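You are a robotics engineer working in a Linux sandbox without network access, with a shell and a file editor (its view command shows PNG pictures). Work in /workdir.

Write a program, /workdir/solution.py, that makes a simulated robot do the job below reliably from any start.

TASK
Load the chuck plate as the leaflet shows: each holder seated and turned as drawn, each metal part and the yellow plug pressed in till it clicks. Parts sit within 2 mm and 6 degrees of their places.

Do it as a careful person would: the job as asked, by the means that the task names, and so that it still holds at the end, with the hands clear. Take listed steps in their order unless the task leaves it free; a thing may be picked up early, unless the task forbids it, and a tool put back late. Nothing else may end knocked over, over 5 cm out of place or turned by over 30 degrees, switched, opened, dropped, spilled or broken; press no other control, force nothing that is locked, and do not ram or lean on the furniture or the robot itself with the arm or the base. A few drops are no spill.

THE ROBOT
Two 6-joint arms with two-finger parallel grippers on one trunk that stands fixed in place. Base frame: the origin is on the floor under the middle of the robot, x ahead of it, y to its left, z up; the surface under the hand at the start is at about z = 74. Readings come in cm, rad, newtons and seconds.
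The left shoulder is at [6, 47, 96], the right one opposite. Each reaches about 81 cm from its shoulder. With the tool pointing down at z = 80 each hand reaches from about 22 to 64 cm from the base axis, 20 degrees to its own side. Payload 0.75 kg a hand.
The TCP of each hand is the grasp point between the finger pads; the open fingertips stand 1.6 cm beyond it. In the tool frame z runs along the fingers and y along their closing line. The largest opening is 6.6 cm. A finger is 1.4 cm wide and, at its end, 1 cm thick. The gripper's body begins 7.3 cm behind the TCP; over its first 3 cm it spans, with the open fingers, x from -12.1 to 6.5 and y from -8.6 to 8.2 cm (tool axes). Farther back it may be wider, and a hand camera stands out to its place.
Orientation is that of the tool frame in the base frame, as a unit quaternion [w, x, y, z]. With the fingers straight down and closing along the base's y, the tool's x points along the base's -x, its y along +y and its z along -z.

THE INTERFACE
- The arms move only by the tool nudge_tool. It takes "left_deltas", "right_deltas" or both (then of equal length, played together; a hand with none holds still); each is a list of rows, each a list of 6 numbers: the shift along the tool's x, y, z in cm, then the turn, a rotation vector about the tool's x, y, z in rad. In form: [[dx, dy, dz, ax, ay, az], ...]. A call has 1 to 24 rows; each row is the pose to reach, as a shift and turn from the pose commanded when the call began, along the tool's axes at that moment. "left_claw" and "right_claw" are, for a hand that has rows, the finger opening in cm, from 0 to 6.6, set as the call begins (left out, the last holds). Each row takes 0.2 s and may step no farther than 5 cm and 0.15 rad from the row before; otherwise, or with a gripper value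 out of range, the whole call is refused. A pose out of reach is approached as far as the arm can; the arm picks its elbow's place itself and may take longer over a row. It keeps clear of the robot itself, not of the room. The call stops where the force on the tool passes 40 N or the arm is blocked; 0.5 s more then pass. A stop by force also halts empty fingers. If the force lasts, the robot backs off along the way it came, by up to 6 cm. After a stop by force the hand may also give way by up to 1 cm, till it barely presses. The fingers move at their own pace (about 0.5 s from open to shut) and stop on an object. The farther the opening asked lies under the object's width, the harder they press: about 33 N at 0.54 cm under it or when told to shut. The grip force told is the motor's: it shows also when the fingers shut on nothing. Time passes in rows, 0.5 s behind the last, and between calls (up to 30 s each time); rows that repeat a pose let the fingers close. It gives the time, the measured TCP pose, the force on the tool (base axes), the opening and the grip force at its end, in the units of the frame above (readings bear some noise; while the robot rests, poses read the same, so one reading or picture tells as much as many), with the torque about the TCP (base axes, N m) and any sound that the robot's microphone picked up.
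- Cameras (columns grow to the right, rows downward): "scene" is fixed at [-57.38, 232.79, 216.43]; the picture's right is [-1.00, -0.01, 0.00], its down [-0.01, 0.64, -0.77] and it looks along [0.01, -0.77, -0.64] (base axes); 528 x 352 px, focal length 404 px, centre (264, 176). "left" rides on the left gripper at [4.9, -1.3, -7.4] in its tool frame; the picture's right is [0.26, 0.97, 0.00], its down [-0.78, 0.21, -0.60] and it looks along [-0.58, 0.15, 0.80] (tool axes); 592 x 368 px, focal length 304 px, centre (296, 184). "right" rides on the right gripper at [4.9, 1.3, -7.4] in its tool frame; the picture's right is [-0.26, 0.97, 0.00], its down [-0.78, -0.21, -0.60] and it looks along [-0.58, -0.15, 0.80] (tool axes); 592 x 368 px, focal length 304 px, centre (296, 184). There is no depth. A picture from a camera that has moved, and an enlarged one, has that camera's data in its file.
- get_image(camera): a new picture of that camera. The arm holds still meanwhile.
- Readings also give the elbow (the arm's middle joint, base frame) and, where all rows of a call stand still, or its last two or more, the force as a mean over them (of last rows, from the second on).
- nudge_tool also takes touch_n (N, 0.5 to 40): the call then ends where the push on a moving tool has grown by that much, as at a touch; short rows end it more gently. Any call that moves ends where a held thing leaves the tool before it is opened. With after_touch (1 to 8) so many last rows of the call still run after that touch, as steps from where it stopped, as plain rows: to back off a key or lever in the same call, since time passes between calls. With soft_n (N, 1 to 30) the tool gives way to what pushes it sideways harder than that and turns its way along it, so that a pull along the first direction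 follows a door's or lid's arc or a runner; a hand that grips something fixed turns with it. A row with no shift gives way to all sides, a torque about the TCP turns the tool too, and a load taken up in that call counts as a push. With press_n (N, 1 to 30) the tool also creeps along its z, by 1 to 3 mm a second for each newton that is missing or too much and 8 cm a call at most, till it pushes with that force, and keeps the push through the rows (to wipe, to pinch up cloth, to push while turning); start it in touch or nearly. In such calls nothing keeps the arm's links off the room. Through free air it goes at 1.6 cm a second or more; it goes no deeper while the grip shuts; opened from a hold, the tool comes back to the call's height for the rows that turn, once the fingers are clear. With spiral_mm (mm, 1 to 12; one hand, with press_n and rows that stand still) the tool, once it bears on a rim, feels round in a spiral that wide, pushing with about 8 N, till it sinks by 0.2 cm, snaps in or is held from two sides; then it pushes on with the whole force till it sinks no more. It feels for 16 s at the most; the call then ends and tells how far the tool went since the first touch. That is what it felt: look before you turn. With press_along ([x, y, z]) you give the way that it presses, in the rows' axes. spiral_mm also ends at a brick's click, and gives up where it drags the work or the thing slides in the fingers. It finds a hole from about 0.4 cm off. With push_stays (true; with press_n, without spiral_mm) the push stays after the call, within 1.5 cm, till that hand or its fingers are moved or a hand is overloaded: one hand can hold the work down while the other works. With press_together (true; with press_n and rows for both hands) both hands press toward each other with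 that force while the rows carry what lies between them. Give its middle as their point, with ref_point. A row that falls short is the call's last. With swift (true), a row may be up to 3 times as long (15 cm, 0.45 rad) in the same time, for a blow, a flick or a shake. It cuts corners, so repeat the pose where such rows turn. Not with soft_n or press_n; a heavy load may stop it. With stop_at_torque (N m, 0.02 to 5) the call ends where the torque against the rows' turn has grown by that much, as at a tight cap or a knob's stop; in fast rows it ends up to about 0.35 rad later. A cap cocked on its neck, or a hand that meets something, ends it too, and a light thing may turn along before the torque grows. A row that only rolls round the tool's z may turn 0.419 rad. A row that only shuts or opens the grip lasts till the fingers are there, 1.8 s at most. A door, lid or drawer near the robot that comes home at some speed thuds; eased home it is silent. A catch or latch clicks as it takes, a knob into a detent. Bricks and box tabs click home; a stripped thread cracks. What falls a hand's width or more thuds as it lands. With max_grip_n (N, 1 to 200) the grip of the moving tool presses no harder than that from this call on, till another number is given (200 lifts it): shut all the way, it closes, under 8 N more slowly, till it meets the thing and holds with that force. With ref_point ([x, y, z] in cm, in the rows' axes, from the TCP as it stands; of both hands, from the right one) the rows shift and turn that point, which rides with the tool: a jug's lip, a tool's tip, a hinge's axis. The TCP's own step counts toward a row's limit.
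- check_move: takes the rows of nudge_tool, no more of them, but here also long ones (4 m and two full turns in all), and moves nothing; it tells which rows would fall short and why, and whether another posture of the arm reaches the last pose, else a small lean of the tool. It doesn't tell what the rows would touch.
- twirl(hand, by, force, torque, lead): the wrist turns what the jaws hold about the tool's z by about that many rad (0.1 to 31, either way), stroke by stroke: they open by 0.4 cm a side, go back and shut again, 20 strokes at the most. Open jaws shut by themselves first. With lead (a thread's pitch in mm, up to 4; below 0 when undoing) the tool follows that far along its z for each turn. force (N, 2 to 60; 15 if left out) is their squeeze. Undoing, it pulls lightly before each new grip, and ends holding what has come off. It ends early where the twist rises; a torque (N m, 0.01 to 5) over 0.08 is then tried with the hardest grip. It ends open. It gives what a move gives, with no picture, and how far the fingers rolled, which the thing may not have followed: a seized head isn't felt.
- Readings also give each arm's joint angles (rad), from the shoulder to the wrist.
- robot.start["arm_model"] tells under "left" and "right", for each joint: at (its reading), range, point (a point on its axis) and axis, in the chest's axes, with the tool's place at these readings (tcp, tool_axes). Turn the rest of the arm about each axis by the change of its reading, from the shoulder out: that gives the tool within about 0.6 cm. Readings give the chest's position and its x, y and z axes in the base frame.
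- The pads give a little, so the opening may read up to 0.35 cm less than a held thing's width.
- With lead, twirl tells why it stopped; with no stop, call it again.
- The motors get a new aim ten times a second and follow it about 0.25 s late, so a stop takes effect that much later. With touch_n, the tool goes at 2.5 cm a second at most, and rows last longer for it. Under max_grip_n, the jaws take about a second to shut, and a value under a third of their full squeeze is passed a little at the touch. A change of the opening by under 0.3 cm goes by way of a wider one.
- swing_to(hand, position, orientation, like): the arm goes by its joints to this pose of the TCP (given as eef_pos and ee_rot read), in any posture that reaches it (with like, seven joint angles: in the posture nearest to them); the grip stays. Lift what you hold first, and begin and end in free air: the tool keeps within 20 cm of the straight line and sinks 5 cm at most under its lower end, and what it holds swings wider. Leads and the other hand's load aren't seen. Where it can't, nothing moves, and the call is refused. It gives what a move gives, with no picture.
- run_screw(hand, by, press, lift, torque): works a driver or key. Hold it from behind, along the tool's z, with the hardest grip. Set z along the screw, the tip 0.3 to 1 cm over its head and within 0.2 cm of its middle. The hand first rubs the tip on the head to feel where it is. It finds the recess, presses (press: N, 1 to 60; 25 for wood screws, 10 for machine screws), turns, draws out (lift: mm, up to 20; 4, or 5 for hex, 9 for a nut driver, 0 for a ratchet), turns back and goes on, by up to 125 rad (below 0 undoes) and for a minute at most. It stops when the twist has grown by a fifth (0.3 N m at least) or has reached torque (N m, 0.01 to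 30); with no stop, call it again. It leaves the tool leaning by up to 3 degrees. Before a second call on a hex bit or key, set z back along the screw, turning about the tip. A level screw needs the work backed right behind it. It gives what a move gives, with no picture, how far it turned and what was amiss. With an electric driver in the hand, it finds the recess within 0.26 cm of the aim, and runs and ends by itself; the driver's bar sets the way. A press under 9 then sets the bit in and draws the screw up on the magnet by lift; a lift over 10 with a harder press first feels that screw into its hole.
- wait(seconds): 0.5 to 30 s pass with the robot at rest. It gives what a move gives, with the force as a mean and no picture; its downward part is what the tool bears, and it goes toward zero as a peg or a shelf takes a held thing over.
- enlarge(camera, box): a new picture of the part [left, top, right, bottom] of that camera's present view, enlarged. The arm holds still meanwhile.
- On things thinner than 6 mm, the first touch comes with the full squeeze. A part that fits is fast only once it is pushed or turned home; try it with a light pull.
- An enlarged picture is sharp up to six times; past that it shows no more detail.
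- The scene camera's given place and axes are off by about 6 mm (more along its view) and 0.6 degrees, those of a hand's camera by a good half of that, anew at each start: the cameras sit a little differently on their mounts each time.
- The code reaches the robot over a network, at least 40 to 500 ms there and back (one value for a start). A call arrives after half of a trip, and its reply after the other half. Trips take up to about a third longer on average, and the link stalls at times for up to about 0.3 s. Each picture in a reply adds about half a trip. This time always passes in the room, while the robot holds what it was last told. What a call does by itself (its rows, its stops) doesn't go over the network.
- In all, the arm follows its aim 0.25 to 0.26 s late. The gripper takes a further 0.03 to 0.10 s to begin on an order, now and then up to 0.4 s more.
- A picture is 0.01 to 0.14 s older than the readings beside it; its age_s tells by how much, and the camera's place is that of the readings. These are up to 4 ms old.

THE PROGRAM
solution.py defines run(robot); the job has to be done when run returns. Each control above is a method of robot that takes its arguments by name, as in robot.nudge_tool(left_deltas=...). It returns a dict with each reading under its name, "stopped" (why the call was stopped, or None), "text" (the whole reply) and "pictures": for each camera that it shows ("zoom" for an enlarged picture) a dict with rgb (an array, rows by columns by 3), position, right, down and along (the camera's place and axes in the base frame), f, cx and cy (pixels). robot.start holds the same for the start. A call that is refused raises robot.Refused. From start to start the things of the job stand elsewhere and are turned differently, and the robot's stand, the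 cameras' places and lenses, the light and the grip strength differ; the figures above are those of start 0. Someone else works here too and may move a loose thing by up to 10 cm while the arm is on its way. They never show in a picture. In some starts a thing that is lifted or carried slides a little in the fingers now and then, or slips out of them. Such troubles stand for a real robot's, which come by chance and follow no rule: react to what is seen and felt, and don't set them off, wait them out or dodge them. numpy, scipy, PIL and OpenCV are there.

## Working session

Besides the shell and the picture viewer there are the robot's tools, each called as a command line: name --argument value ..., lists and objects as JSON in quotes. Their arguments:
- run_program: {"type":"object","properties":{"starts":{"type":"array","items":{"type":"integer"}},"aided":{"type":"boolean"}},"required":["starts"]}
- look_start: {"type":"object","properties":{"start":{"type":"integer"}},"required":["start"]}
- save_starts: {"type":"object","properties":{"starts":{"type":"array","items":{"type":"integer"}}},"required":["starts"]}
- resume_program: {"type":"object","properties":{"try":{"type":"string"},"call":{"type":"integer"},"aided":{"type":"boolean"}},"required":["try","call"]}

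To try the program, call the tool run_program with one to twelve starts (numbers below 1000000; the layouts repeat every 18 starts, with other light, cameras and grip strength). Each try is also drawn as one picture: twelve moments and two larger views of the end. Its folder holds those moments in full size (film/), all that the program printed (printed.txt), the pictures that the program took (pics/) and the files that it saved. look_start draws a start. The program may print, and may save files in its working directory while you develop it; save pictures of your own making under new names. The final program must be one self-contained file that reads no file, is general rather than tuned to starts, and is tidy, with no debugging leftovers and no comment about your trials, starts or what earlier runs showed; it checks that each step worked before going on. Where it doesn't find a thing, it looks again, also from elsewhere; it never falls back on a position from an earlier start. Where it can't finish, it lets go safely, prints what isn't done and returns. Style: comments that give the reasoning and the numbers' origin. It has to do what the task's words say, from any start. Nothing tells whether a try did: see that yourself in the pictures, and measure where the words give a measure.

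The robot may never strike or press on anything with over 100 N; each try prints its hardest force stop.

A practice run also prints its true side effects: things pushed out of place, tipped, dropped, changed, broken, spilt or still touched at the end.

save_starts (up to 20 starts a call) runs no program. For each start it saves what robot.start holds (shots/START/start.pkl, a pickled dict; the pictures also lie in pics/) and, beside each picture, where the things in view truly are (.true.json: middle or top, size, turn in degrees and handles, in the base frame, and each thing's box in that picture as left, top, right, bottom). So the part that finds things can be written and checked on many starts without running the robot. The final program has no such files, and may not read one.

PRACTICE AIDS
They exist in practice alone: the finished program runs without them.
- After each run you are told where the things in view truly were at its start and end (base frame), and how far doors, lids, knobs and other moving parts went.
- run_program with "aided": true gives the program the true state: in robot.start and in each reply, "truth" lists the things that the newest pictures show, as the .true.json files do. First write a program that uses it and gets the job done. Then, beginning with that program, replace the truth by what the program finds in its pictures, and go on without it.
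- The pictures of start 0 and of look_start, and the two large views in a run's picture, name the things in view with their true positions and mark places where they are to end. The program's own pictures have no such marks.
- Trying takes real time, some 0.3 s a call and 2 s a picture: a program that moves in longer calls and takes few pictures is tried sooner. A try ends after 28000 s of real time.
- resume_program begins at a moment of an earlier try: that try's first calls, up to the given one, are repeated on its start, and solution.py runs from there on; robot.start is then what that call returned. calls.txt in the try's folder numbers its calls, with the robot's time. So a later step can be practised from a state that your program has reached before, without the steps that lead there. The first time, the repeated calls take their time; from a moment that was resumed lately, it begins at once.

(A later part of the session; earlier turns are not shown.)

```bash
cd /workdir; cat src/d_vision.py src/e_search.py
```

```text
# ----------------------------------------------------------------------------------------------
# Seeing.  The metal things mirror the table and the board, so their colours tell little, but
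# their edges are sharp.  A search tries many poses against maps of edges; a fit then draws the
# best ones onto the edges to a fraction of a pixel.
# ----------------------------------------------------------------------------------------------

DIRECTIONS = 12             # edges are sorted by direction, in steps of 15 degrees
RANDOM = np.random.default_rng(0)


class Picture:
    def __init__(self, data):
        self.rgb, self.focal = data['rgb'], data['f']
        self.centre = np.array([data['cx'], data['cy']]) - 0.5      # pixel 0 spans 0 to 1
        self.size = np.array(self.rgb.shape[1::-1])

    def tone(self):
        """The root of the colours, in which an edge in the shade is as strong as a lit one."""
        return cv2.GaussianBlur(np.sqrt(self.rgb.astype(np.float32) / 255), (0, 0), 0.7)

    def project(self, seen):
        return self.focal * seen[..., :2] / np.maximum(seen[..., 2:], 0.5) + self.centre

    def holds(self, pixels, margin=4):
        return ((pixels > margin) & (pixels < self.size - 1 - margin)).all(-1)


def across_edges(seen, tangents):
    """The normals in the picture of edges given in the camera's frame, scaled by foreshortening."""
    along = tangents[..., :2] - seen[..., :2] * tangents[..., 2:] / np.maximum(seen[..., 2:], 0.5)
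    return along[..., ::-1] * [-1, 1]


def direction_of(normals):
    return np.round(np.arctan2(normals[..., 1], normals[..., 0]) / np.pi * DIRECTIONS
                    ).astype(int) % DIRECTIONS


def first_met(eye, points, screens, swell=-0.03):
    """As Solids.entry, for a list of solids with their poses."""
    share = np.ones(len(points))
    for solids, T in screens:
        back = inverse(T)
        share = np.minimum(share, solids.entry(carry(back, eye), carry(back, points), swell))
    return share


def screens_of(bodies):
    return [(body.shape.solids, body.pose) for body in bodies]


class Shot:
    """The pictures that a hand's camera took from one pose: the whole view, then enlargements."""

    def __init__(self, arm, picture, other_arm):
        self.pictures = [Picture(picture)]
        self.pose, self.covariance = arm.camera()
        # The own fingers ride with the camera, so they are kept in its frame.
        self.fingers = [(solids, inverse(self.pose) @ T) for solids, T in arm.fingers()]
        self.others = other_arm.parts()
        self.maps = {}

    def sees(self, points, screens):
        """Which points nothing hides.  The robot's parts are taken 1.5 mm larger for safety."""
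        robot = [(solids, self.pose @ T) for solids, T in self.fingers] + self.others
        eye = self.pose[:3, 3]
        return np.minimum(first_met(eye, points, robot, 0.15), first_met(eye, points, screens)) >= 1

    def covers(self, points, screens, margin=4):
        """Which points lie in the whole view, with nothing in front of them."""
        seen, whole = carry(inverse(self.pose), points), self.pictures[0]
        covered = (seen[:, 2] > 2) & whole.holds(whole.project(seen), margin)
        covered[covered] = self.sees(points[covered], screens)
        return covered

    def edges(self, body, screens):
        """The numbers of the body's edge points that are in sight in the whole view."""
        some = body.shape.showing(carry(inverse(body.pose), self.pose[:3, 3]))
        return some[self.covers(carry(body.pose, body.shape.points[some]), screens)]

    def edge_map(self, tolerance):
        """For each direction and pixel, how much an edge there speaks for a pose.

        A clear edge within the tolerance counts about 0.7.  The mean of the surroundings is taken
        off, so that print and clutter count no more than a blank, or what the fingers hide.
        """
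        if tolerance not in self.maps:
            picture = self.pictures[0]
            tone = picture.tone()
            gx, gy = (cv2.Sobel(tone, -1, *order) / 8 for order in ((1, 0), (0, 1)))
            xx, yy, xy = (gx * gx).sum(2), (gy * gy).sum(2), (gx * gy).sum(2)
            strength, angle = np.sqrt(xx + yy), np.arctan2(2 * xy, xx - yy) / 2
            # The grain sets the median, and an edge is to stand well above it.
            strength = strength ** 2 / (strength ** 2 + (0.006 + 2 * np.median(strength)) ** 2)
            hidden = np.zeros(tone.shape[:2], np.uint8)
            for solids, T in self.fingers:
                for corners in solids.corners:
                    outline = picture.project(carry(T, corners)).astype(np.int32)
                    cv2.fillConvexPoly(hidden, cv2.convexHull(outline), 1)
            free = 1 - cv2.dilate(hidden, np.ones((15, 15), np.uint8))
            free[[0, -1]] = free[:, [0, -1]] = 0
            reach = cv2.getStructuringElement(cv2.MORPH_ELLIPSE, (2 * tolerance - 1,) * 2)
            layers = []
            for k in range(DIRECTIONS):
                match = free * strength * cv2.pow(np.cos(angle - k * np.pi / DIRECTIONS), 20)
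                match = cv2.GaussianBlur(cv2.dilate(match, reach), (0, 0), 0.5 * tolerance)
                layers.append(free * (match - cv2.blur(match, (12 * tolerance + 9,) * 2)))
            self.maps[tolerance] = np.array(layers, np.float16)
        return self.maps[tolerance]

    def evidence(self, edge_map, points, tangents, shifts):
        """The map's value at each edge point, for each shift of the points: (..., shifts)."""
        picture, back = self.pictures[0], inverse(self.pose)
        seen = carry(back, points).astype(np.float32)
        layer = direction_of(across_edges(seen, tangents @ back[:3, :3].T))
        shifts = (shifts @ back[:3, :3].T).astype(np.float32)
        scale = picture.focal / np.maximum(seen[..., 2:] + shifts[:, 2], 0.5)
        column, row = (np.clip((seen[..., k, None] + shifts[:, k]) * scale
                               + np.float32(picture.centre[k] + 0.5), 0, picture.size[k] - 1
                               ).astype(np.int32) for k in (0, 1))
        width, height = picture.size
        row += (layer * height).astype(np.int32)[..., None]
        return edge_map.take(row * int(width) + column).astype(np.float32)


def nearest_edges(tone, pixels, normals, reach):
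    """How far along each normal the picture's edge lies, and how clear it is (0 to 1)."""
    steps = np.arange(-reach - 1, reach + 1.01, 0.5)
    profile = 0
    for aside in (-1.2, 0, 1.2):                     # three parallel lines even out the grain
        at = pixels + aside * normals[:, ::-1] * [-1, 1]
        at = (at[:, None] + steps[:, None] * normals[:, None]).astype(np.float32)
        profile = profile + cv2.remap(tone, at, None, cv2.INTER_LINEAR,
                                      borderMode=cv2.BORDER_REPLICATE) / 3
    slope = norm(profile[:, 2:] - profile[:, :-2])
    left, middle, right, steps = slope[:, :-2], slope[:, 1:-1], slope[:, 2:], steps[2:-2]
    merit = ((middle >= right) & (middle > left)) * np.minimum(middle, 0.06) * np.exp(
        -(steps / reach) ** 2)
    best = np.arange(len(pixels)), merit.argmax(1)
    peak = 0.25 * (left - right)[best] / np.minimum((left - 2 * middle + right)[best], -1e-6)
    clear = np.clip((middle[best] - 0.006) / 0.03, 0, 1) * (merit[best] > 0)
    return steps[best[1]] + np.clip(peak, -0.25, 0.25), clear


def fit(shots, bodies, free, screens, reaches=(5, 4, 3, 2, 2, 1.5)):
    """Draws the bodies' edges onto those of the shots, by least squares.

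    `free` gives the prior covariance of each shot or body that may move.  Each of these gets
    `covariance` (afterwards) and `measured` (by the pictures alone).  Each body gets `seen`, the
    length of its edges in sight over all shots, and `found`, how much of that lies on an edge.
    """
    slots = {item: slice(6 * k, 6 * k + 6) for k, item in enumerate(free)}
    priors = {item: item.pose for item in free}
    tones = {picture: picture.tone() for shot in shots for picture in shot.pictures}
    for count, reach in enumerate(reaches):
        if count in (0, len(reaches) // 2):
            sight = {(shot, body): shot.edges(body, screens + screens_of(
                [other for other in bodies if other is not body]))
                for shot in shots for body in bodies}
        normal, pull = np.zeros((6 * len(free),) * 2), np.zeros(6 * len(free))
        for body in bodies:
            body.seen = body.found = 1e-6
        for (shot, body), some in sight.items():
            relative = inverse(shot.pose) @ body.pose
            for picture in shot.pictures[::-1]:      # each point counts in its largest picture
                seen = carry(relative, body.shape.points[some])
                inside = picture.holds(picture.project(seen))
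                used, seen, some = some[inside], seen[inside], some[~inside]
                if not len(used):
                    continue
                normals = across_edges(seen, body.shape.tangents[used] @ relative[:3, :3].T)
                lengths, normals = body.shape.lengths[used] * norm(normals), unit(normals)
                pixels_per_cm = picture.focal / seen[:, 2]
                # Roundings and small errors of the shapes take up more pixels in a close view.
                blur = np.sqrt(1 + (np.median(pixels_per_cm) / 30) ** 2)
                offsets, clear = nearest_edges(tones[picture], picture.project(seen), normals,
                                               reach * blur)
                body.seen += lengths.sum()
                body.found += (lengths * np.minimum(2 * clear, 1))[np.abs(offsets) < blur].sum()
                # About eight pixels of an edge make one measurement that is good to half a pixel.
                weights = (clear * np.minimum(lengths * pixels_per_cm / 8, 1) / (0.5 * blur) ** 2
                           / (1 + (offsets / (0.3 * reach * blur)) ** 2))
                slopes = pixels_per_cm[:, None] * np.c_[
                    normals, -(normals * seen[:, :2]).sum(1) / seen[:, 2]] @ shot.pose[:3, :3].T
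                points, rows = carry(shot.pose, seen), np.zeros((len(used), len(pull)))
                for item, sign in ((body, 1), (shot, -1)):
                    if item in free:
                        rows[:, slots[item]] = sign * np.c_[
                            slopes, np.cross(points - item.pose[:3, 3], slopes)]
                normal += rows.T @ (rows * weights[:, None])
                pull += rows.T @ (weights * offsets)
        for item, slot in slots.items():
            item.measured = inverse(normal[slot, slot] + 1e-4 * np.eye(6))
            normal[slot, slot] += inverse(free[item])
            pull[slot] += inverse(free[item]) @ step_between(item.pose, priors[item])
        covariance = inverse(normal)
        for item, slot in slots.items():
            item.pose = stepped(item.pose, (covariance @ pull)[slot])
            item.covariance = covariance[slot, slot]


def home_in(merit, start, covariance, count=1500):
    """The best pose near `start`, by sampling ever more narrowly round the best samples so far."""
    steps, information = RANDOM.multivariate_normal(np.zeros(6), covariance, count), inverse(covariance)
    for shrink, tolerance in ((0.3, 5), (0.2, 5), (0.12, 3), (0.08, 3), (0.04, 2), (0.02, 2)):
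        merits = merit(stepped(start, steps), tolerance)
        merits -= 0.01 * np.abs(merits).max() * ((steps @ information) * steps).sum(1) / 2
        best = steps[np.argsort(-merits)[:count // 60]]
        steps = best[RANDOM.integers(len(best), size=count)] + RANDOM.multivariate_normal(
            np.zeros(6), shrink ** 2 * covariance + 0.2 * np.cov(best.T), count)
        steps[:len(best)] = best
    return stepped(start, best[0])


# ----------------------------------------------------------------------------------------------
# Searching for things in shots whose cameras are tied to the board.
# ----------------------------------------------------------------------------------------------

TABLE = Solids([box(200, 200, (TABLE_Z - 30, TABLE_Z))])
HALF_TURN = pose(axes=about(EZ, np.pi))     # every loose thing looks and fits the same after this


def grid(*spans):
    return np.array(list(itertools.product(*spans)), float)


def yaws(span=360, step=15):
    return about(EZ, np.arange(0, span, step) * DEG)


# The ways to rest on a flat face: upright, upside down, and on either side.
RESTING = np.vstack([yaws(180), yaws(180) @ about(EX, np.pi),
                     yaws() @ about(EY, np.pi / 2), yaws() @ about(EX, np.pi / 2)])
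# All other ways, as when a thing leans on another.
LEANING = np.vstack([yaws(360, 20) @ about(EY, tilt * DEG) @ spin for tilt in (20, 40, 60, 80, 105)
                     for spin in yaws(180, 22.5)])


def difference(A, B):
    """The distance and the angle between two poses of a loose thing."""
    steps = step_between(A, np.array([B, B @ HALF_TURN]))
    return norm(steps[0, :3]), norm(steps[:, 3:]).min()


def gaps(points, obstacles, within=3.0):
    """The least distance of each set of points from the obstacles, which are solids with poses."""
    least = np.full(points.shape[:-2], within)
    for solids, T in obstacles:
        least = np.minimum(least, solids.gaps(carry(inverse(T), points), within).min(-1))
    return least


class Search:
    """Looks among those edges in the shots that the known bodies do not account for."""

    def __init__(self, shots, known):
        self.shots, self.known, self.screens, self.maps = shots, known, screens_of(known), {}

    def know(self, body):
        self.known = self.known + [body]
        self.screens = screens_of(self.known)
        self.maps = {key: self.without([body], *key, layers) for key, layers in self.maps.items()}

    def edge_map(self, shot, tolerance):
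        if (shot, tolerance) not in self.maps:
            self.maps[shot, tolerance] = self.without(self.known, shot, tolerance,
                                                      shot.edge_map(tolerance))
        return self.maps[shot, tolerance]

    def without(self, bodies, shot, tolerance, layers):
        """An edge map in which the bodies' own edges count for nothing."""
        whole, layers = shot.pictures[0], layers.copy()
        taken = np.zeros(layers.shape, np.uint8)
        for body in bodies:
            T, some = inverse(shot.pose) @ body.pose, shot.edges(body, self.screens)
            seen, tangents = carry(T, body.shape.points[some]), body.shape.tangents[some] @ T[:3, :3].T
            layer = direction_of(across_edges(seen, tangents))
            for share, beside in itertools.product((-1 / 3, 0, 1 / 3), (-1, 0, 1)):
                pixels = whole.project(seen + share * body.shape.lengths[some, None] * tangents)
                column, row = np.clip(pixels.round().astype(int), 0, whole.size - 1).T
                taken[(layer + beside) % DIRECTIONS, row, column] = 1
        reach = cv2.getStructuringElement(cv2.MORPH_ELLIPSE, (2 * tolerance + 3,) * 2)
        taken = np.array([cv2.dilate(layer, reach) for layer in taken], bool)
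        layers[taken] = np.minimum(layers[taken], 0)
        return layers

    def ground(self, places):
        """The points on the table, or on what is known to stand on it, below the places."""
        places = places * [1, 1, 0] + TABLE_Z * EZ
        above = places.mean(0) + 2000 * EZ
        return places + np.outer(1 - first_met(above, places, self.screens, 0), 2000 * EZ)

    def sweep(self, shape, turns, places, count, tile=8.0):
        """Tries the shape in each turn on each place; yields the best poses, spot by spot."""
        rises = -(shape.corners @ turns[:, 2].T).min(0)
        merits = np.zeros((len(turns), len(places)), np.float32)
        tiles = np.floor(places[:, :2] / tile) @ [1000, 1]
        for shot in self.shots:
            covered = shot.covers(places + 8 * EZ, self.screens, -20) | shot.covers(places + 2 * EZ, self.screens)
            for number in np.unique(tiles[covered]):
                some = covered & (tiles == number)
                middle = places[some].mean(0)
                eyes = (shot.pose[:3, 3] - middle - 3 * EZ) @ turns
                picked, lengths = shape.sketch(eyes, 40)
                points = carry(pose(middle + np.outer(rises, EZ), turns), shape.points[picked])
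                merits[:, some] += lengths[:, None] * shot.evidence(
                    self.edge_map(shot, 5), points, shape.tangents[picked] @ turns.swapaxes(1, 2),
                    places[some] - middle).sum(1)
        for _ in range(count):
            near = np.nonzero(norm((places - places[merits.max(0).argmax()])[:, :2]) < 2.5)[0]
            rivals = []
            for k in np.argsort(-merits[:, near].max(1))[:40]:
                guess = pose(places[near[merits[k, near].argmax()]] + rises[k] * EZ, turns[k])
                if len(rivals) < 4 and all(difference(guess, T)[1] > 35 * DEG for T in rivals):
                    rivals.append(guess)
            merits[:, near] = -np.inf
            yield rivals

    def merit(self, shape, near):
        """A function that rates poses close to `near`."""
        views = []
        for shot in self.shots:
            [some], [length] = shape.sketch(carry(inverse(near), shot.pose[None, :3, 3]), 60)
            some = some[shot.covers(carry(near, shape.points[some]), self.screens)]
            if len(some) > 6:
                views.append((shot, shape.points[some], shape.tangents[some], length))
        # The mean over all edges in sight, but a few cm of them cannot make it high.
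        total = 20 + sum(length * len(points) for _, points, _, length in views)
        return lambda poses, tolerance: sum((length / total * shot.evidence(
            self.edge_map(shot, tolerance), carry(poses, points),
            tangents @ poses[:, :3, :3].swapaxes(1, 2), np.zeros((1, 3))).sum((1, 2))
            for shot, points, tangents, length in views), np.zeros(len(poses)))

    def refine(self, shape, guess, spread):
        """A body at the best pose near the guess, with its merit."""
        body = Body(shape, home_in(self.merit(shape, guess), guess, spread, 360))
        fit(self.shots, [body], {body: spread / 3}, self.screens, (3, 2, 2, 1.5))
        body.merit = self.merit(shape, body.pose)(body.pose[None], 2)[0]
        return body

    def colour(self, shape, at):
        """The median colour of a shape's faces over all shots."""
        colours, inner = [np.zeros((1, 3))], carry(at, 0.75 * shape.points[::4])
        for shot in self.shots:
            whole, seen = shot.pictures[0], inner[shot.covers(inner, self.screens)]
            column, row = whole.project(carry(inverse(shot.pose), seen)).round().astype(int).T
            colours.append(whole.rgb[row, column])
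        return np.median(np.vstack(colours), axis=0)

    def gap(self, kind, at):
        return gaps(carry(at, kind.skin), self.screens + [(TABLE, pose())])

    def best_of(self, kind, guesses):
        """The thing that the guesses lead to, if its edges, colour and footing all agree."""
        shape, flat, loose = kind.shape, doubt([0.5, 0.5, 0.1], [1, 1, 8]), doubt(0.4, 7)
        bodies = [self.refine(shape, guess, flat if np.abs(guess[2, :3]).max() > 0.999 else loose)
                  for guess in guesses
                  if self.gap(kind, guess) > -2 and kind.coloured(self.colour(shape, guess))]
        if not bodies or max(body.merit for body in bodies) < 0.12:
            return None
        # A holder looks much the same a quarter turn on, and a part upside down.
        twin = about(EZ, np.pi / 2) if kind is HOLDER else about(EX, np.pi)
        for axes, spread in ((np.eye(3), loose), (twin, loose / 9), (np.eye(3), loose)):
            best = max(bodies, key=lambda body: body.merit)
            bodies.append(self.refine(shape, best.pose @ pose(axes=axes), spread))
        best = max(bodies, key=lambda body: body.merit)
        best.kind = kind
        DEBUG(self, best)
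        # True matches have a merit of 0.24 or more and about 0.75 of their edges found.
        if (best.merit > 0.2 and best.found > max(0.62 * best.seen, 30)
                and abs(self.gap(kind, best.pose)) < 0.6
                and kind.coloured(self.colour(shape, best.pose))):
            return best

    def busy_spots(self, places, count):
        """The places above which most edges are left unexplained."""
        points, total, views = places + 4 * EZ, 0, 1
        for shot in self.shots:
            whole = shot.pictures[0]
            busy = cv2.blur((self.edge_map(shot, 2) > 0.35).mean(0), (25, 25)).clip(0)
            pixels = whole.project(carry(inverse(shot.pose), points)).round().astype(int)
            column, row = np.clip(pixels, 0, whole.size - 1).T
            covered = shot.covers(points, self.screens)
            total, views = total + covered * np.sqrt(busy[row, column]), views + covered
        merits = total / views * (gaps(points[:, None], self.screens) > 2)
        for _ in range(count):
            spot = places[merits.argmax()]
            merits[norm((places - spot)[:, :2]) < 5] = -1
            yield spot

    def things(self, wanted, places):
        """Finds as many as it can of the wanted things, a list of kinds: first at rest, then leaning."""
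        wanted, found = list(wanted), []

        def gather(turns, places, tries):
            for kind in sorted(set(wanted), key=KINDS.index):
                for guesses in self.sweep(kind.shape, turns, places, tries):
                    body = self.best_of(kind, guesses)
                    if body:
                        self.know(body)
                        found.append(body)
                        wanted.remove(kind)
                    if kind not in wanted:
                        break

        gather(RESTING, self.ground(places), 10)
        steps = np.arange(-3, 3.1)
        for spot in self.busy_spots(places, 6) if wanted else ():
            gather(np.vstack([RESTING, LEANING]),
                   grid(spot[0] + steps, spot[1] + steps, [TABLE_Z, 0, 1.5, 3, 4.9]), 1)
        return found

    def leaflet(self, shape):
        """The leaflet's stand behind the board, or None."""
        places = grid(np.arange(22, 50.0), np.arange(-30, 31.0), [TABLE_Z])
        guesses = self.sweep(shape, about(EZ, np.arange(-40, 41, 2) * DEG), places, 3)
        best = max((self.refine(shape, rivals[0], doubt([0.7, 0.7, 0.05], [0.3, 0.3, 1.5]))
                    for rivals in guesses), key=lambda body: body.merit)
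        DEBUG(self, best)
        return best if best.found > max(0.5 * best.seen, 50) else None

def DEBUG(*a): pass
def NOTE(*a): pass
```

```bash
cd /workdir; cat src/f_cell.py src/g_plan.py
```

```text
# ----------------------------------------------------------------------------------------------
# The cell: what stands where, moves that keep clear of it, and pictures tied to the board.
# ----------------------------------------------------------------------------------------------

# In the base frame: the trunk; and what is kept out of until it has been looked at, namely the
# layer in which the tallest thing could stand and the back of the table, where leaflets stand.
TRUNK = Solids([box((-20, 17), 62, (0, 97))])
UNSEEN_LAYER = Solids([box(200, 200, (70, BOARD_HEIGHT + 11))])
UNSEEN_BACK = Solids([box((64, 200), 200, (70, BOARD_HEIGHT + 27))])
PARKED = np.array([0, -0.35, 1.85, 0, 1.6, 0])     # the hand high and close to its own shoulder


class Stuck(Exception):
    """A step could not be done as planned."""


def eased(count):
    return (1 - np.cos(np.arange(1, count + 1) * np.pi / count)) / 2


class Cell:
    def __init__(self, robot):
        self.robot = robot
        self.arms = [Arm(robot, side) for side in ('left', 'right')]
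        self.board = Body(board_shape(), pose())
        self.leaflet = None
        self.things = []
        self.surveyed = False

    def other(self, arm):
        return self.arms[arm is self.arms[0]]

    def standing(self, but=()):
        """The bodies on the table."""
        held = [arm.load for arm in self.arms]
        return [body for body in [self.board, self.leaflet] + self.things
                if body is not None and body not in but and body not in held]

    def obstacles(self, arm, but=(), with_other_arm=True):
        found = [(TABLE, pose()), (TRUNK, arm.base)] + screens_of(self.standing(but))
        found += [(UNSEEN_LAYER, arm.base)] * (not self.surveyed)
        found += [(UNSEEN_BACK, arm.base)] * (self.leaflet is None)
        other = self.other(arm)
        if with_other_arm:
            found += other.parts()
            if other.load:
                found.append((other.load.shape.solids, other.tool @ other.in_hand))
        return found

    def room(self, arm, postures):
        """How clear the arm and its load are of everything, in each of the postures."""
        points = list(arm.skin(postures, arm.opening))
        if arm.load:
            points.append(carry(arm.tool_at(postures) @ arm.in_hand, arm.load.kind.skin))
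        return gaps(np.concatenate(points, -2), self.obstacles(arm))

    # -- moving --------------------------------------------------------------------------------

    def follow(self, arm, postures, rest=0, **options):
        """Runs through the postures, one a row, and stands for `rest` rows at the end."""
        parts = np.array_split(postures, -(-len(postures) // (24 - rest)))
        for part in parts:
            reply = arm.nudge(part, rest * (part is parts[-1]), **options)
            if reply['stopped']:
                break
        return reply

    def route(self, arm, goal):
        """Waypoints in joint space: straight there if that is clear, else up, over and down."""
        start, best = arm.posture, (-np.inf, None)
        for lifts in sorted(itertools.product((0, 0.12, 0.25, 0.4, 0.6), repeat=2), key=sum):
            # Leaning back at the shoulder lifts the hand at any reach; the wrist keeps its aim.
            tops = [np.clip(q + lift * np.array([0, -1, 0, 0, 1, 0]), np.minimum(JOINTS_LOW, q),
                            np.maximum(JOINTS_HIGH, q)) for q, lift in zip((start, goal), lifts)]
            way = [start, *tops, goal]
            path = np.vstack([np.linspace(a, b, 2 + int(np.abs(b - a) @ [30, 30, 25, 8, 10, 6]))
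                              for a, b in zip(way, way[1:])])
            room, places = self.room(arm, path), arm.tool_at(path)[:, :3, 3]
            # In flight the arm may be 2 cm off its way; near the ends it is slow and true.
            needed = np.minimum(2.5, np.minimum(*(0.7 * room[k] + 0.2 * norm(places - places[k])
                                                  for k in (0, -1))) - 0.1)
            best = max(best, ((room - needed).min(), way), key=lambda pair: pair[0])
            if best[0] >= 0:
                break
        if best[0] < -1:
            raise Stuck(f'no clear way for the {arm.side} arm')
        return best[1]

    def travel(self, arm, goal, **options):
        way = self.route(arm, goal)
        for a, b in zip(way, way[1:]):
            tools = arm.tool_at(np.linspace(a, b, 12))
            steps = np.abs(step_between(tools[:-1], tools[1:]))
            # Rows may be 5 cm and 0.15 rad long; easing makes the middle ones pi/2 times the mean.
            count = 11 * np.pi / 2 * max(norm(steps[:, :3]).max() / (3.0 if arm.load else 4.0),
                                         norm(steps[:, 3:]).max() / 0.12)
            if count > 0.3:
                reply = self.follow(arm, a + np.outer(eased(int(count) + 2), b - a), **options)
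                if reply['stopped']:
                    raise Stuck(f'the {arm.side} arm was stopped on its way: {reply["stopped"]}')

    def glide(self, arm, target, pace=1.2, rest=0, **options):
        """Moves the tool along a straight line, by at most `pace` cm a row."""
        step = step_between(arm.tool, target)
        count = int(np.pi / 2 * max(norm(step[:3]) / pace, norm(step[3:]) / 0.1)) + 1
        postures = arm.posture_for(stepped(arm.tool, np.outer(eased(count), step)))
        if np.isnan(postures).any():
            raise Stuck(f'out of the {arm.side} arm\'s reach')
        return self.follow(arm, postures, rest, **options)

    # -- looking -------------------------------------------------------------------------------

    def shoot(self, arm):
        picture = self.robot.get_image(camera=arm.side)['pictures'][arm.side]
        return Shot(arm, picture, self.other(arm))

    def enlarge(self, arm, shot, points):
        """Adds an enlargement that holds the points, unless it would gain little."""
        whole = shot.pictures[0]
        pixels = np.clip(whole.project(carry(inverse(shot.pose), points)), 0, whole.size)
        share = max((np.ptp(pixels, axis=0) + 16) / whole.size)
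        if share < 0.75:
            size = whole.size * max(share, 1 / 5)
            corner = np.clip((pixels.min(0) + pixels.max(0) - size) / 2, 0, whole.size - size)
            reply = self.robot.enlarge(camera=arm.side, box=np.r_[corner, corner + size].round().tolist())
            shot.pictures.append(Picture(reply['pictures']['zoom']))

    def board_merit(self, shot, count=160):
        """A function that rates poses of the board in the shot, from edges that show at present."""
        shape = self.board.shape
        some = shot.edges(self.board, screens_of(self.standing([self.board])))
        if len(some) < 30:
            return None
        some = RANDOM.choice(some, count, p=shape.lengths[some] / shape.lengths[some].sum())
        return lambda poses, tolerance: shot.evidence(
            shot.edge_map(tolerance), carry(poses, shape.points[some]),
            shape.tangents[some] @ np.swapaxes(poses[:, :3, :3], 1, 2), np.zeros((1, 3))).mean((1, 2))

    def register(self, arm, shot, least=25):
        """Finds where the camera truly was, from the board's edges, and teaches that to the arm."""
        expected, prior = shot.pose, shot.covariance
        screens = screens_of(self.standing([self.board]))
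        for widening in (0, 2, 12):
            shot.pose = expected
            merit = self.board_merit(shot) if widening else True
            if merit is None:
                break
            if widening:
                shot.pose = home_in(lambda cameras, tolerance: merit(expected @ inverse(cameras), tolerance),
                                    expected, widening * prior)
            elif np.trace(prior[3:, 3:]) > (0.8 * DEG) ** 2:
                continue                            # too unsure for the fit's reach of 5 pixels
            fit([shot], [self.board], {shot: prior * (1 + widening)}, screens)
            NOTE('reg', arm.side, widening, self.board.found / self.board.seen, self.board.seen, step_between(expected, shot.pose))
            if self.board.found > max(0.6 * self.board.seen, least):
                # The shapes' own small errors set a floor under what one picture can tell.
                arm.learn(shot.pose, shot.measured + doubt(0.03, 0.06))
                shot.covariance = shot.covariance + doubt(0.01, 0.02)
                if not self.other(arm).taught:
                    self.other(arm).guess = arm.base
                return True
        shot.pose, shot.covariance = expected, prior
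        return False

    def refit(self, body, shots, spread):
        """Draws a body onto its edges near where it was last seen; tells whether they are there."""
        before, others = body.pose, self.standing([body])
        for widening in (0, 4, 25):
            if widening:
                merit = Search(shots, others).merit(body.shape, before)
                body.pose = home_in(merit, before, widening * spread)
            fit(shots, [body], {body: spread}, screens_of(others))
            NOTE('refit', body.kind.name, widening, body.found / body.seen, body.seen, step_between(before, body.pose))
            if body.found > max(0.6 * body.seen, 6):
                return True
        body.pose = before
        return False

    def look(self, arm, focus=None):
        """A shot whose camera is tied to the board; it also shows anew how the load sits."""
        shot = self.shoot(arm)
        if focus is not None:
            self.enlarge(arm, shot, focus)
        if arm.load:
            load, axes = arm.load, arm.tool[:3, :3]
            load.pose = shot.pose @ arm.held
            # Between flat pads a thing can slide and swivel, but hardly move in any other way.
            shot.saw_load = self.refit(load, [shot], doubt([0.2, 0.1, 0.2], [0.7, 2.5, 0.7], axes))
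            arm.held = inverse(shot.pose) @ load.pose
            shot.fingers.append((load.shape.solids, arm.held))
            shot.maps = {}
        shot.registered = self.register(arm, shot)
        if arm.load:
            arm.load.pose = shot.pose @ arm.held
        return shot

    def viewpoint(self, arm, points, distances, earlier=(), but=(), steepness=(30, 85), keep_off=()):
        """A clear posture from which the camera sees most of the points, and from a new side.

        `earlier` lists the places of earlier cameras, each with which of the points it saw.
        """
        count, lens = 6000, Picture(self.robot.start['pictures'][arm.side])
        aims = points[RANDOM.integers(len(points), size=count)] / 2 + points.mean(0) / 2
        sights = about(EZ, RANDOM.uniform(-np.pi, np.pi, count)) @ about(
            EY, np.pi / 2 + RANDOM.uniform(*steepness, count) * DEG)
        # The aim lies in the upper half of the picture, which the fingers leave free.
        axes = (sights @ about(EZ, RANDOM.uniform(-np.pi, np.pi, count))
                @ about(EX, -RANDOM.uniform(5, 22, count) * DEG))
        cameras = pose(aims - sights[:, :, 2] * RANDOM.uniform(*distances, (count, 1)), axes)
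        postures = arm.posture_for(cameras @ inverse(arm.eye))
        usable = leeway(postures) > 0.05
        cameras, postures = cameras[usable], postures[usable]

        seen = carry(inverse(cameras), points)
        fingers = [(FINGER_SOLIDS, inverse(arm.eye) @ T) for T in finger_frames(arm.opening)]
        worth = (lens.holds(lens.project(seen), 15) & (seen[..., 2] > 5)
                 & (first_met(np.zeros(3), seen.reshape(-1, 3), fingers, 0.3) >= 1).reshape(seen.shape[:2]))
        worth = worth * np.minimum(1, np.mean(distances) / norm(seen)) ** 2
        for eye, saw in earlier:
            likeness = (unit(cameras[:, None, :3, 3] - points) * unit(eye - points)).sum(-1)
            worth = worth * np.where(saw, 0.6 * np.minimum(np.arccos(likeness.clip(-1, 1)), 1), 1)
        thrift = 1 / (1 + 0.08 * norm(postures - arm.posture))
        screens = screens_of(self.standing(but)) + self.other(arm).parts()
        best = 0, None
        for k in np.argsort(-worth.sum(1) * thrift)[:400]:
            if worth[k].sum() * thrift[k] <= 1.03 * best[0]:
                break
            merit = thrift[k] * worth[k] @ (first_met(cameras[k, :3, 3], points, screens) >= 1)
            if merit > best[0] and self.room(arm, postures[k]) > 2.5 and gaps(
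                    np.vstack(arm.skin(postures[k], arm.opening)), keep_off) > 2.5:
                best = merit, postures[k]
        return best

    # -- the first looks -----------------------------------------------------------------------

    def find_board(self):
        """Looks down on the table from several places until the board has been found."""
        shape = self.board.shape
        for arm, y in zip(self.arms * 3, (10, -10, 25, -25, 0, -40)):
            self.travel(self.other(arm), PARKED)
            tool = pose([27, y, 110 - BOARD_HEIGHT], about(EY, np.pi + 5 * DEG))
            self.travel(arm, arm.posture_for(tool))
            shot, base = self.shoot(arm), arm.guess
            # The board is tried at every cm and every 3 degrees; the tolerance of 5 pixels takes
            # up these steps and the camera's tilt.
            some = shape.showing(np.array([-3.0, 0, 45]))
            some = RANDOM.choice(some, 200, p=shape.lengths[some] / shape.lengths[some].sum())
            shifts = np.array(list(itertools.product(np.arange(25, 56.0), np.arange(-35, 36.0), [0])))
            guesses = []
            for axes in about(EZ, np.arange(0, 360, 3) * DEG):
                merits = shot.evidence(shot.edge_map(5), shape.points[some] @ axes.T,
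                                       shape.tangents[some] @ axes.T, shifts).mean(0)
                guesses.append((merits.max(), pose(shifts[merits.argmax()], axes)))
            for _, guess in sorted(guesses, key=lambda pair: -pair[0])[:4]:
                arm.guess = inverse(guess) @ base
                shot.pose, shot.covariance = arm.camera()
                shot.others = []
                if self.register(arm, shot, least=150):
                    return shot
            arm.guess = base
        raise Stuck('the board with the chuck plate was not found')

    def survey(self, points, shots, count):
        """Adds shots, from whichever arm sees more that is new, until the points are well covered."""
        earlier = []
        for shot in shots:
            earlier.append(self.coverage(shot, points))
        for number in range(count):
            arm = self.arms[2 * number // count]
            self.travel(self.other(arm), PARKED)
            merit, posture = self.viewpoint(arm, points, (28, 42), earlier, steepness=(45, 88))
            self.travel(arm, posture)
            shots.append(self.look(arm))
            earlier.append(self.coverage(shots[-1], points))

    def coverage(self, shot, points):
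        seen, whole = carry(inverse(shot.pose), points), shot.pictures[0]
        return shot.pose[:3, 3], (whole.holds(whole.project(seen), 15) & (norm(seen) < 55)
                                  & shot.sees(points, screens_of(self.standing())))


# ----------------------------------------------------------------------------------------------
# Planning.  One grasp has to suit both the place where a thing is taken and that where it is put.
# If none does, because the thing lies on its side or on the other arm's half of the table, it is
# set down on the way and gripped anew.
# ----------------------------------------------------------------------------------------------

BACK_OFF, LIFT = 6.0, 6.0   # the open hand comes and goes along its fingers, a load straight up


def opening_for(width):
    return np.minimum(OPEN, width + 2.2)


class Plan:
    """The cheapest way to bring a thing to one of the goals, as a list of legs.

    Each leg is an arm, the number of a grasp, and the pose to which it brings the thing.  A table
    holds the cost of each grasp of each arm at each site: the start, the goals, the stopovers.  It
    begins with reach and lean alone; the slow test for clearance is added to the most promising
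    entries until the best way passes through none but tested ones.
    """

    LEG = 4.0               # the cost of a leg, in the units of `strain` and `crowding`

    def __init__(self, cell, thing, goals, banned=(), direct=False):
        self.arms, self.kind, self.banned = cell.arms, thing.kind, banned
        self.obstacles = [cell.obstacles(arm, [thing], with_other_arm=False) for arm in cell.arms]
        self.sites, self.ends = np.array([thing.pose, *goals]), 1 + len(goals)
        self.costs = self.strain(self.sites)
        self.tested = np.zeros(self.costs.shape, bool)
        self.cost, self.legs = self.cheapest()
        if self.cost > 2.5 * self.LEG and not direct:
            sites, risks = self.stopovers(cell.standing([thing]))
            costs = self.strain(sites) + risks[:, None]
            self.sites, self.costs = np.vstack([self.sites, sites]), np.vstack([self.costs, costs])
            self.tested = np.vstack([self.tested, np.zeros(costs.shape, bool)])
            self.cost, self.legs = self.cheapest()

    def stopovers(self, standing):
        """Poses in which the thing could be set down, and what speaks against each."""
        kind, obstacles = self.kind, screens_of(standing)
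        spots = grid(np.arange(BOARD_X[0] + 3, BOARD_X[1] - 2, 3), np.arange(BOARD_Y[0] + 3, BOARD_Y[1] - 2, 3), [0])
        turns = yaws(360, 20)
        # A holder would topple off its spigot, so it goes into the rack or lies down.
        ways = [turns @ about(axis, np.pi / 2) for axis in (EX, EY) if kind is not PLUG]
        turns = np.vstack(ways + [turns] * (kind is not HOLDER))
        rises = -(kind.shape.corners @ turns[:, 2].T).min(0)
        spots = spots[gaps(spots[:, None] + np.outer([3.1, 4.5, 7], EZ), obstacles) > 2.9]
        sites = pose(spots[:, None] + np.outer(rises, EZ), turns).reshape(-1, 4, 4)
        points = carry(sites, kind.skin[::3])
        on_board = ((points[..., :2] > [BOARD_X[0], BOARD_Y[0]])
                    & (points[..., :2] < [BOARD_X[1], BOARD_Y[1]])).all((1, 2))
        points[..., 2] = np.maximum(points[..., 2], 1.55)       # the board itself is no obstacle
        sites = sites[on_board & (gaps(points, obstacles, 1.5) >= 1.5)]
        risks = np.full(len(sites), 0.5)
        if kind is HOLDER:
            racked = pose(np.array(RACK_HOLES)[:, None] + 0.56 * EZ, yaws(360, 20)).reshape(-1, 4, 4)
            racked = racked[gaps(carry(racked, kind.skin), obstacles[1:]) > 1.0]
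            sites, risks = np.vstack([sites, racked]), np.r_[risks, np.zeros(len(racked))]
        return sites, risks

    def strain(self, sites):
        """The cost of each grasp for its lean and reach: a row for each site, the arms side by side."""
        tools = sites[:, None] @ self.kind.grasps
        lean = np.arccos(np.clip(-tools[..., 2, 2], -1, 1))
        # Ruling out at once what would put the palm through the table saves most of the work.
        floor = (self.kind.shape.corners @ sites[:, 2, :3].T).min(0) + sites[:, 2, 3]
        usable = lean < 75 * DEG
        lowest = (tools[usable][:, 2] @ np.c_[np.vstack(PALM), np.ones(32)].T).min(-1)
        usable[usable] = lowest > np.minimum(floor, 0)[np.nonzero(usable)[0]] - 0.2
        costs = np.full((2, *lean.shape), np.inf, np.float32)
        for arm, table in zip(self.arms, costs):
            spare = leeway(arm.posture_for(tools[usable]))
            table[usable] = np.where(spare > 0, (lean[usable] / (40 * DEG)) ** 2
                                     + 1.5 * np.exp(-spare.clip(0) / 0.12), np.inf)
        return np.hstack(costs + self.kind.drawbacks)

    def crowding(self, number, sites, grasps):
        """The cost of an arm's grasps for what is near the hand as it comes, grips and lifts."""
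        arm, obstacles = self.arms[number], self.obstacles[number]
        tools = self.sites[sites] @ self.kind.grasps[grasps]
        postures = arm.posture_for(np.stack(
            [drawn_back(tools, share * BACK_OFF) for share in (0, 0.3, 0.6, 1)]
            + [raised(tools, share * LIFT) for share in (0.5, 1)], 1))
        usable = (leeway(postures).min(1) > -0.03) & (np.ptp(postures, axis=1).max(1) < 0.9)
        for other, T in self.banned:
            usable &= (other is not arm) | (norm(step_between(tools, T) * [1, 1, 1, 3, 3, 3]) > 1.5)
        costs, widths = np.full(len(tools), np.inf), self.kind.widths[grasps]
        loose = [obstacle for obstacle in obstacles if obstacle[0] in LOOSE_SOLIDS]
        for width in np.unique(widths[usable]):
            some = usable & (widths == width)
            fingers, rest = arm.skin(postures[some], opening_for(width))
            rest, beside, under = (gaps(points, near).min(1).clip(0.01) for points, near in (
                (rest, obstacles), (fingers, loose), (fingers, obstacles)))
            # The fingers may come within millimetres of what is fixed, or what they fit a part to.
            beside[(sites[some] > 0) & (sites[some] < self.ends)] = 3
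            costs[some] = np.where((rest > 0.6) & (under > 0.12),
                                   1.5 / rest ** 2 + 0.4 / beside ** 2 + 0.06 / under ** 2, np.inf)
        return costs

    def cheapest(self):
        count, rows = len(self.kind.grasps), np.arange(len(self.sites))
        for _ in range(150):
            # The least costs from the start to each site and grasp, and from each to a goal.
            to_site = np.where(rows == 0, 0, np.inf).astype(np.float32)
            from_site = np.where((rows > 0) & (rows < self.ends), 0, np.inf).astype(np.float32)
            for _ in range(3):
                to_grasp = (to_site[:, None] + self.costs).min(0) + self.LEG
                from_grasp = (from_site[:, None] + self.costs).min(0) + self.LEG
                to_site = np.minimum(to_site, (to_grasp + self.costs).min(1))
                from_site = np.minimum(from_site, (from_grasp + self.costs).min(1))
            if np.isinf(from_site[0]):
                break
            site, legs, entries = 0, [], []
            while from_site[site] > 0:
                column = (from_grasp + self.costs[site]).argmin()
                entries.append((site, column))
                site = (from_site + self.costs[:, column]).argmin()
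                entries.append((site, column))
                legs.append((self.arms[column // count], column % count, self.sites[site]))
            if all(self.tested[entry] for entry in entries):
                return from_site[0], legs
            through = self.costs + np.minimum(to_site[:, None] + from_grasp, from_site[:, None] + to_grasp)
            through[self.tested] = np.inf
            through[:self.ends] -= self.LEG         # a flaw at an end rules out most ways at once
            through[tuple(zip(*entries))] -= 100
            sites, columns = np.divmod(np.argpartition(through, 40, None)[:40], 2 * count)
            for number in (0, 1):
                some = (columns // count == number) & np.isfinite(through[sites, columns])
                if some.any():
                    self.costs[sites[some], columns[some]] += self.crowding(
                        number, sites[some], columns[some] % count)
            self.tested[sites, columns] = True
        return np.inf, []


LOOSE_SOLIDS = [kind.shape.solids for kind in KINDS]

# What the leaflet shows: which part goes into the holder in which chuck, how far that holder is
# turned, and the chuck for the plug.
LOADING = {1: (SLIT_BLOCK, 0), 2: (COMB, np.pi / 2), 4: (PUNCH, 0)}
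PLUG_CHUCK = 3
SLOT_FLOOR, HOLDER_SEAT, PLUG_SEAT = 2.6, 0.6, 0.32     # heights in the holder, and over a chuck


def holder_goal(chuck):
    return pose(CHUCKS[chuck] + HOLDER_SEAT * EZ, about(EZ, LOADING[chuck][1]))


def part_goal(kind, holder_pose):
    return holder_pose @ pose((SLOT_FLOOR + kind.foot) * EZ)


def alike(kind, goal):
    """All poses in which a thing fills its goal."""
    return goal @ pose(axes=yaws(360, 30 if kind is PLUG else 180))
```

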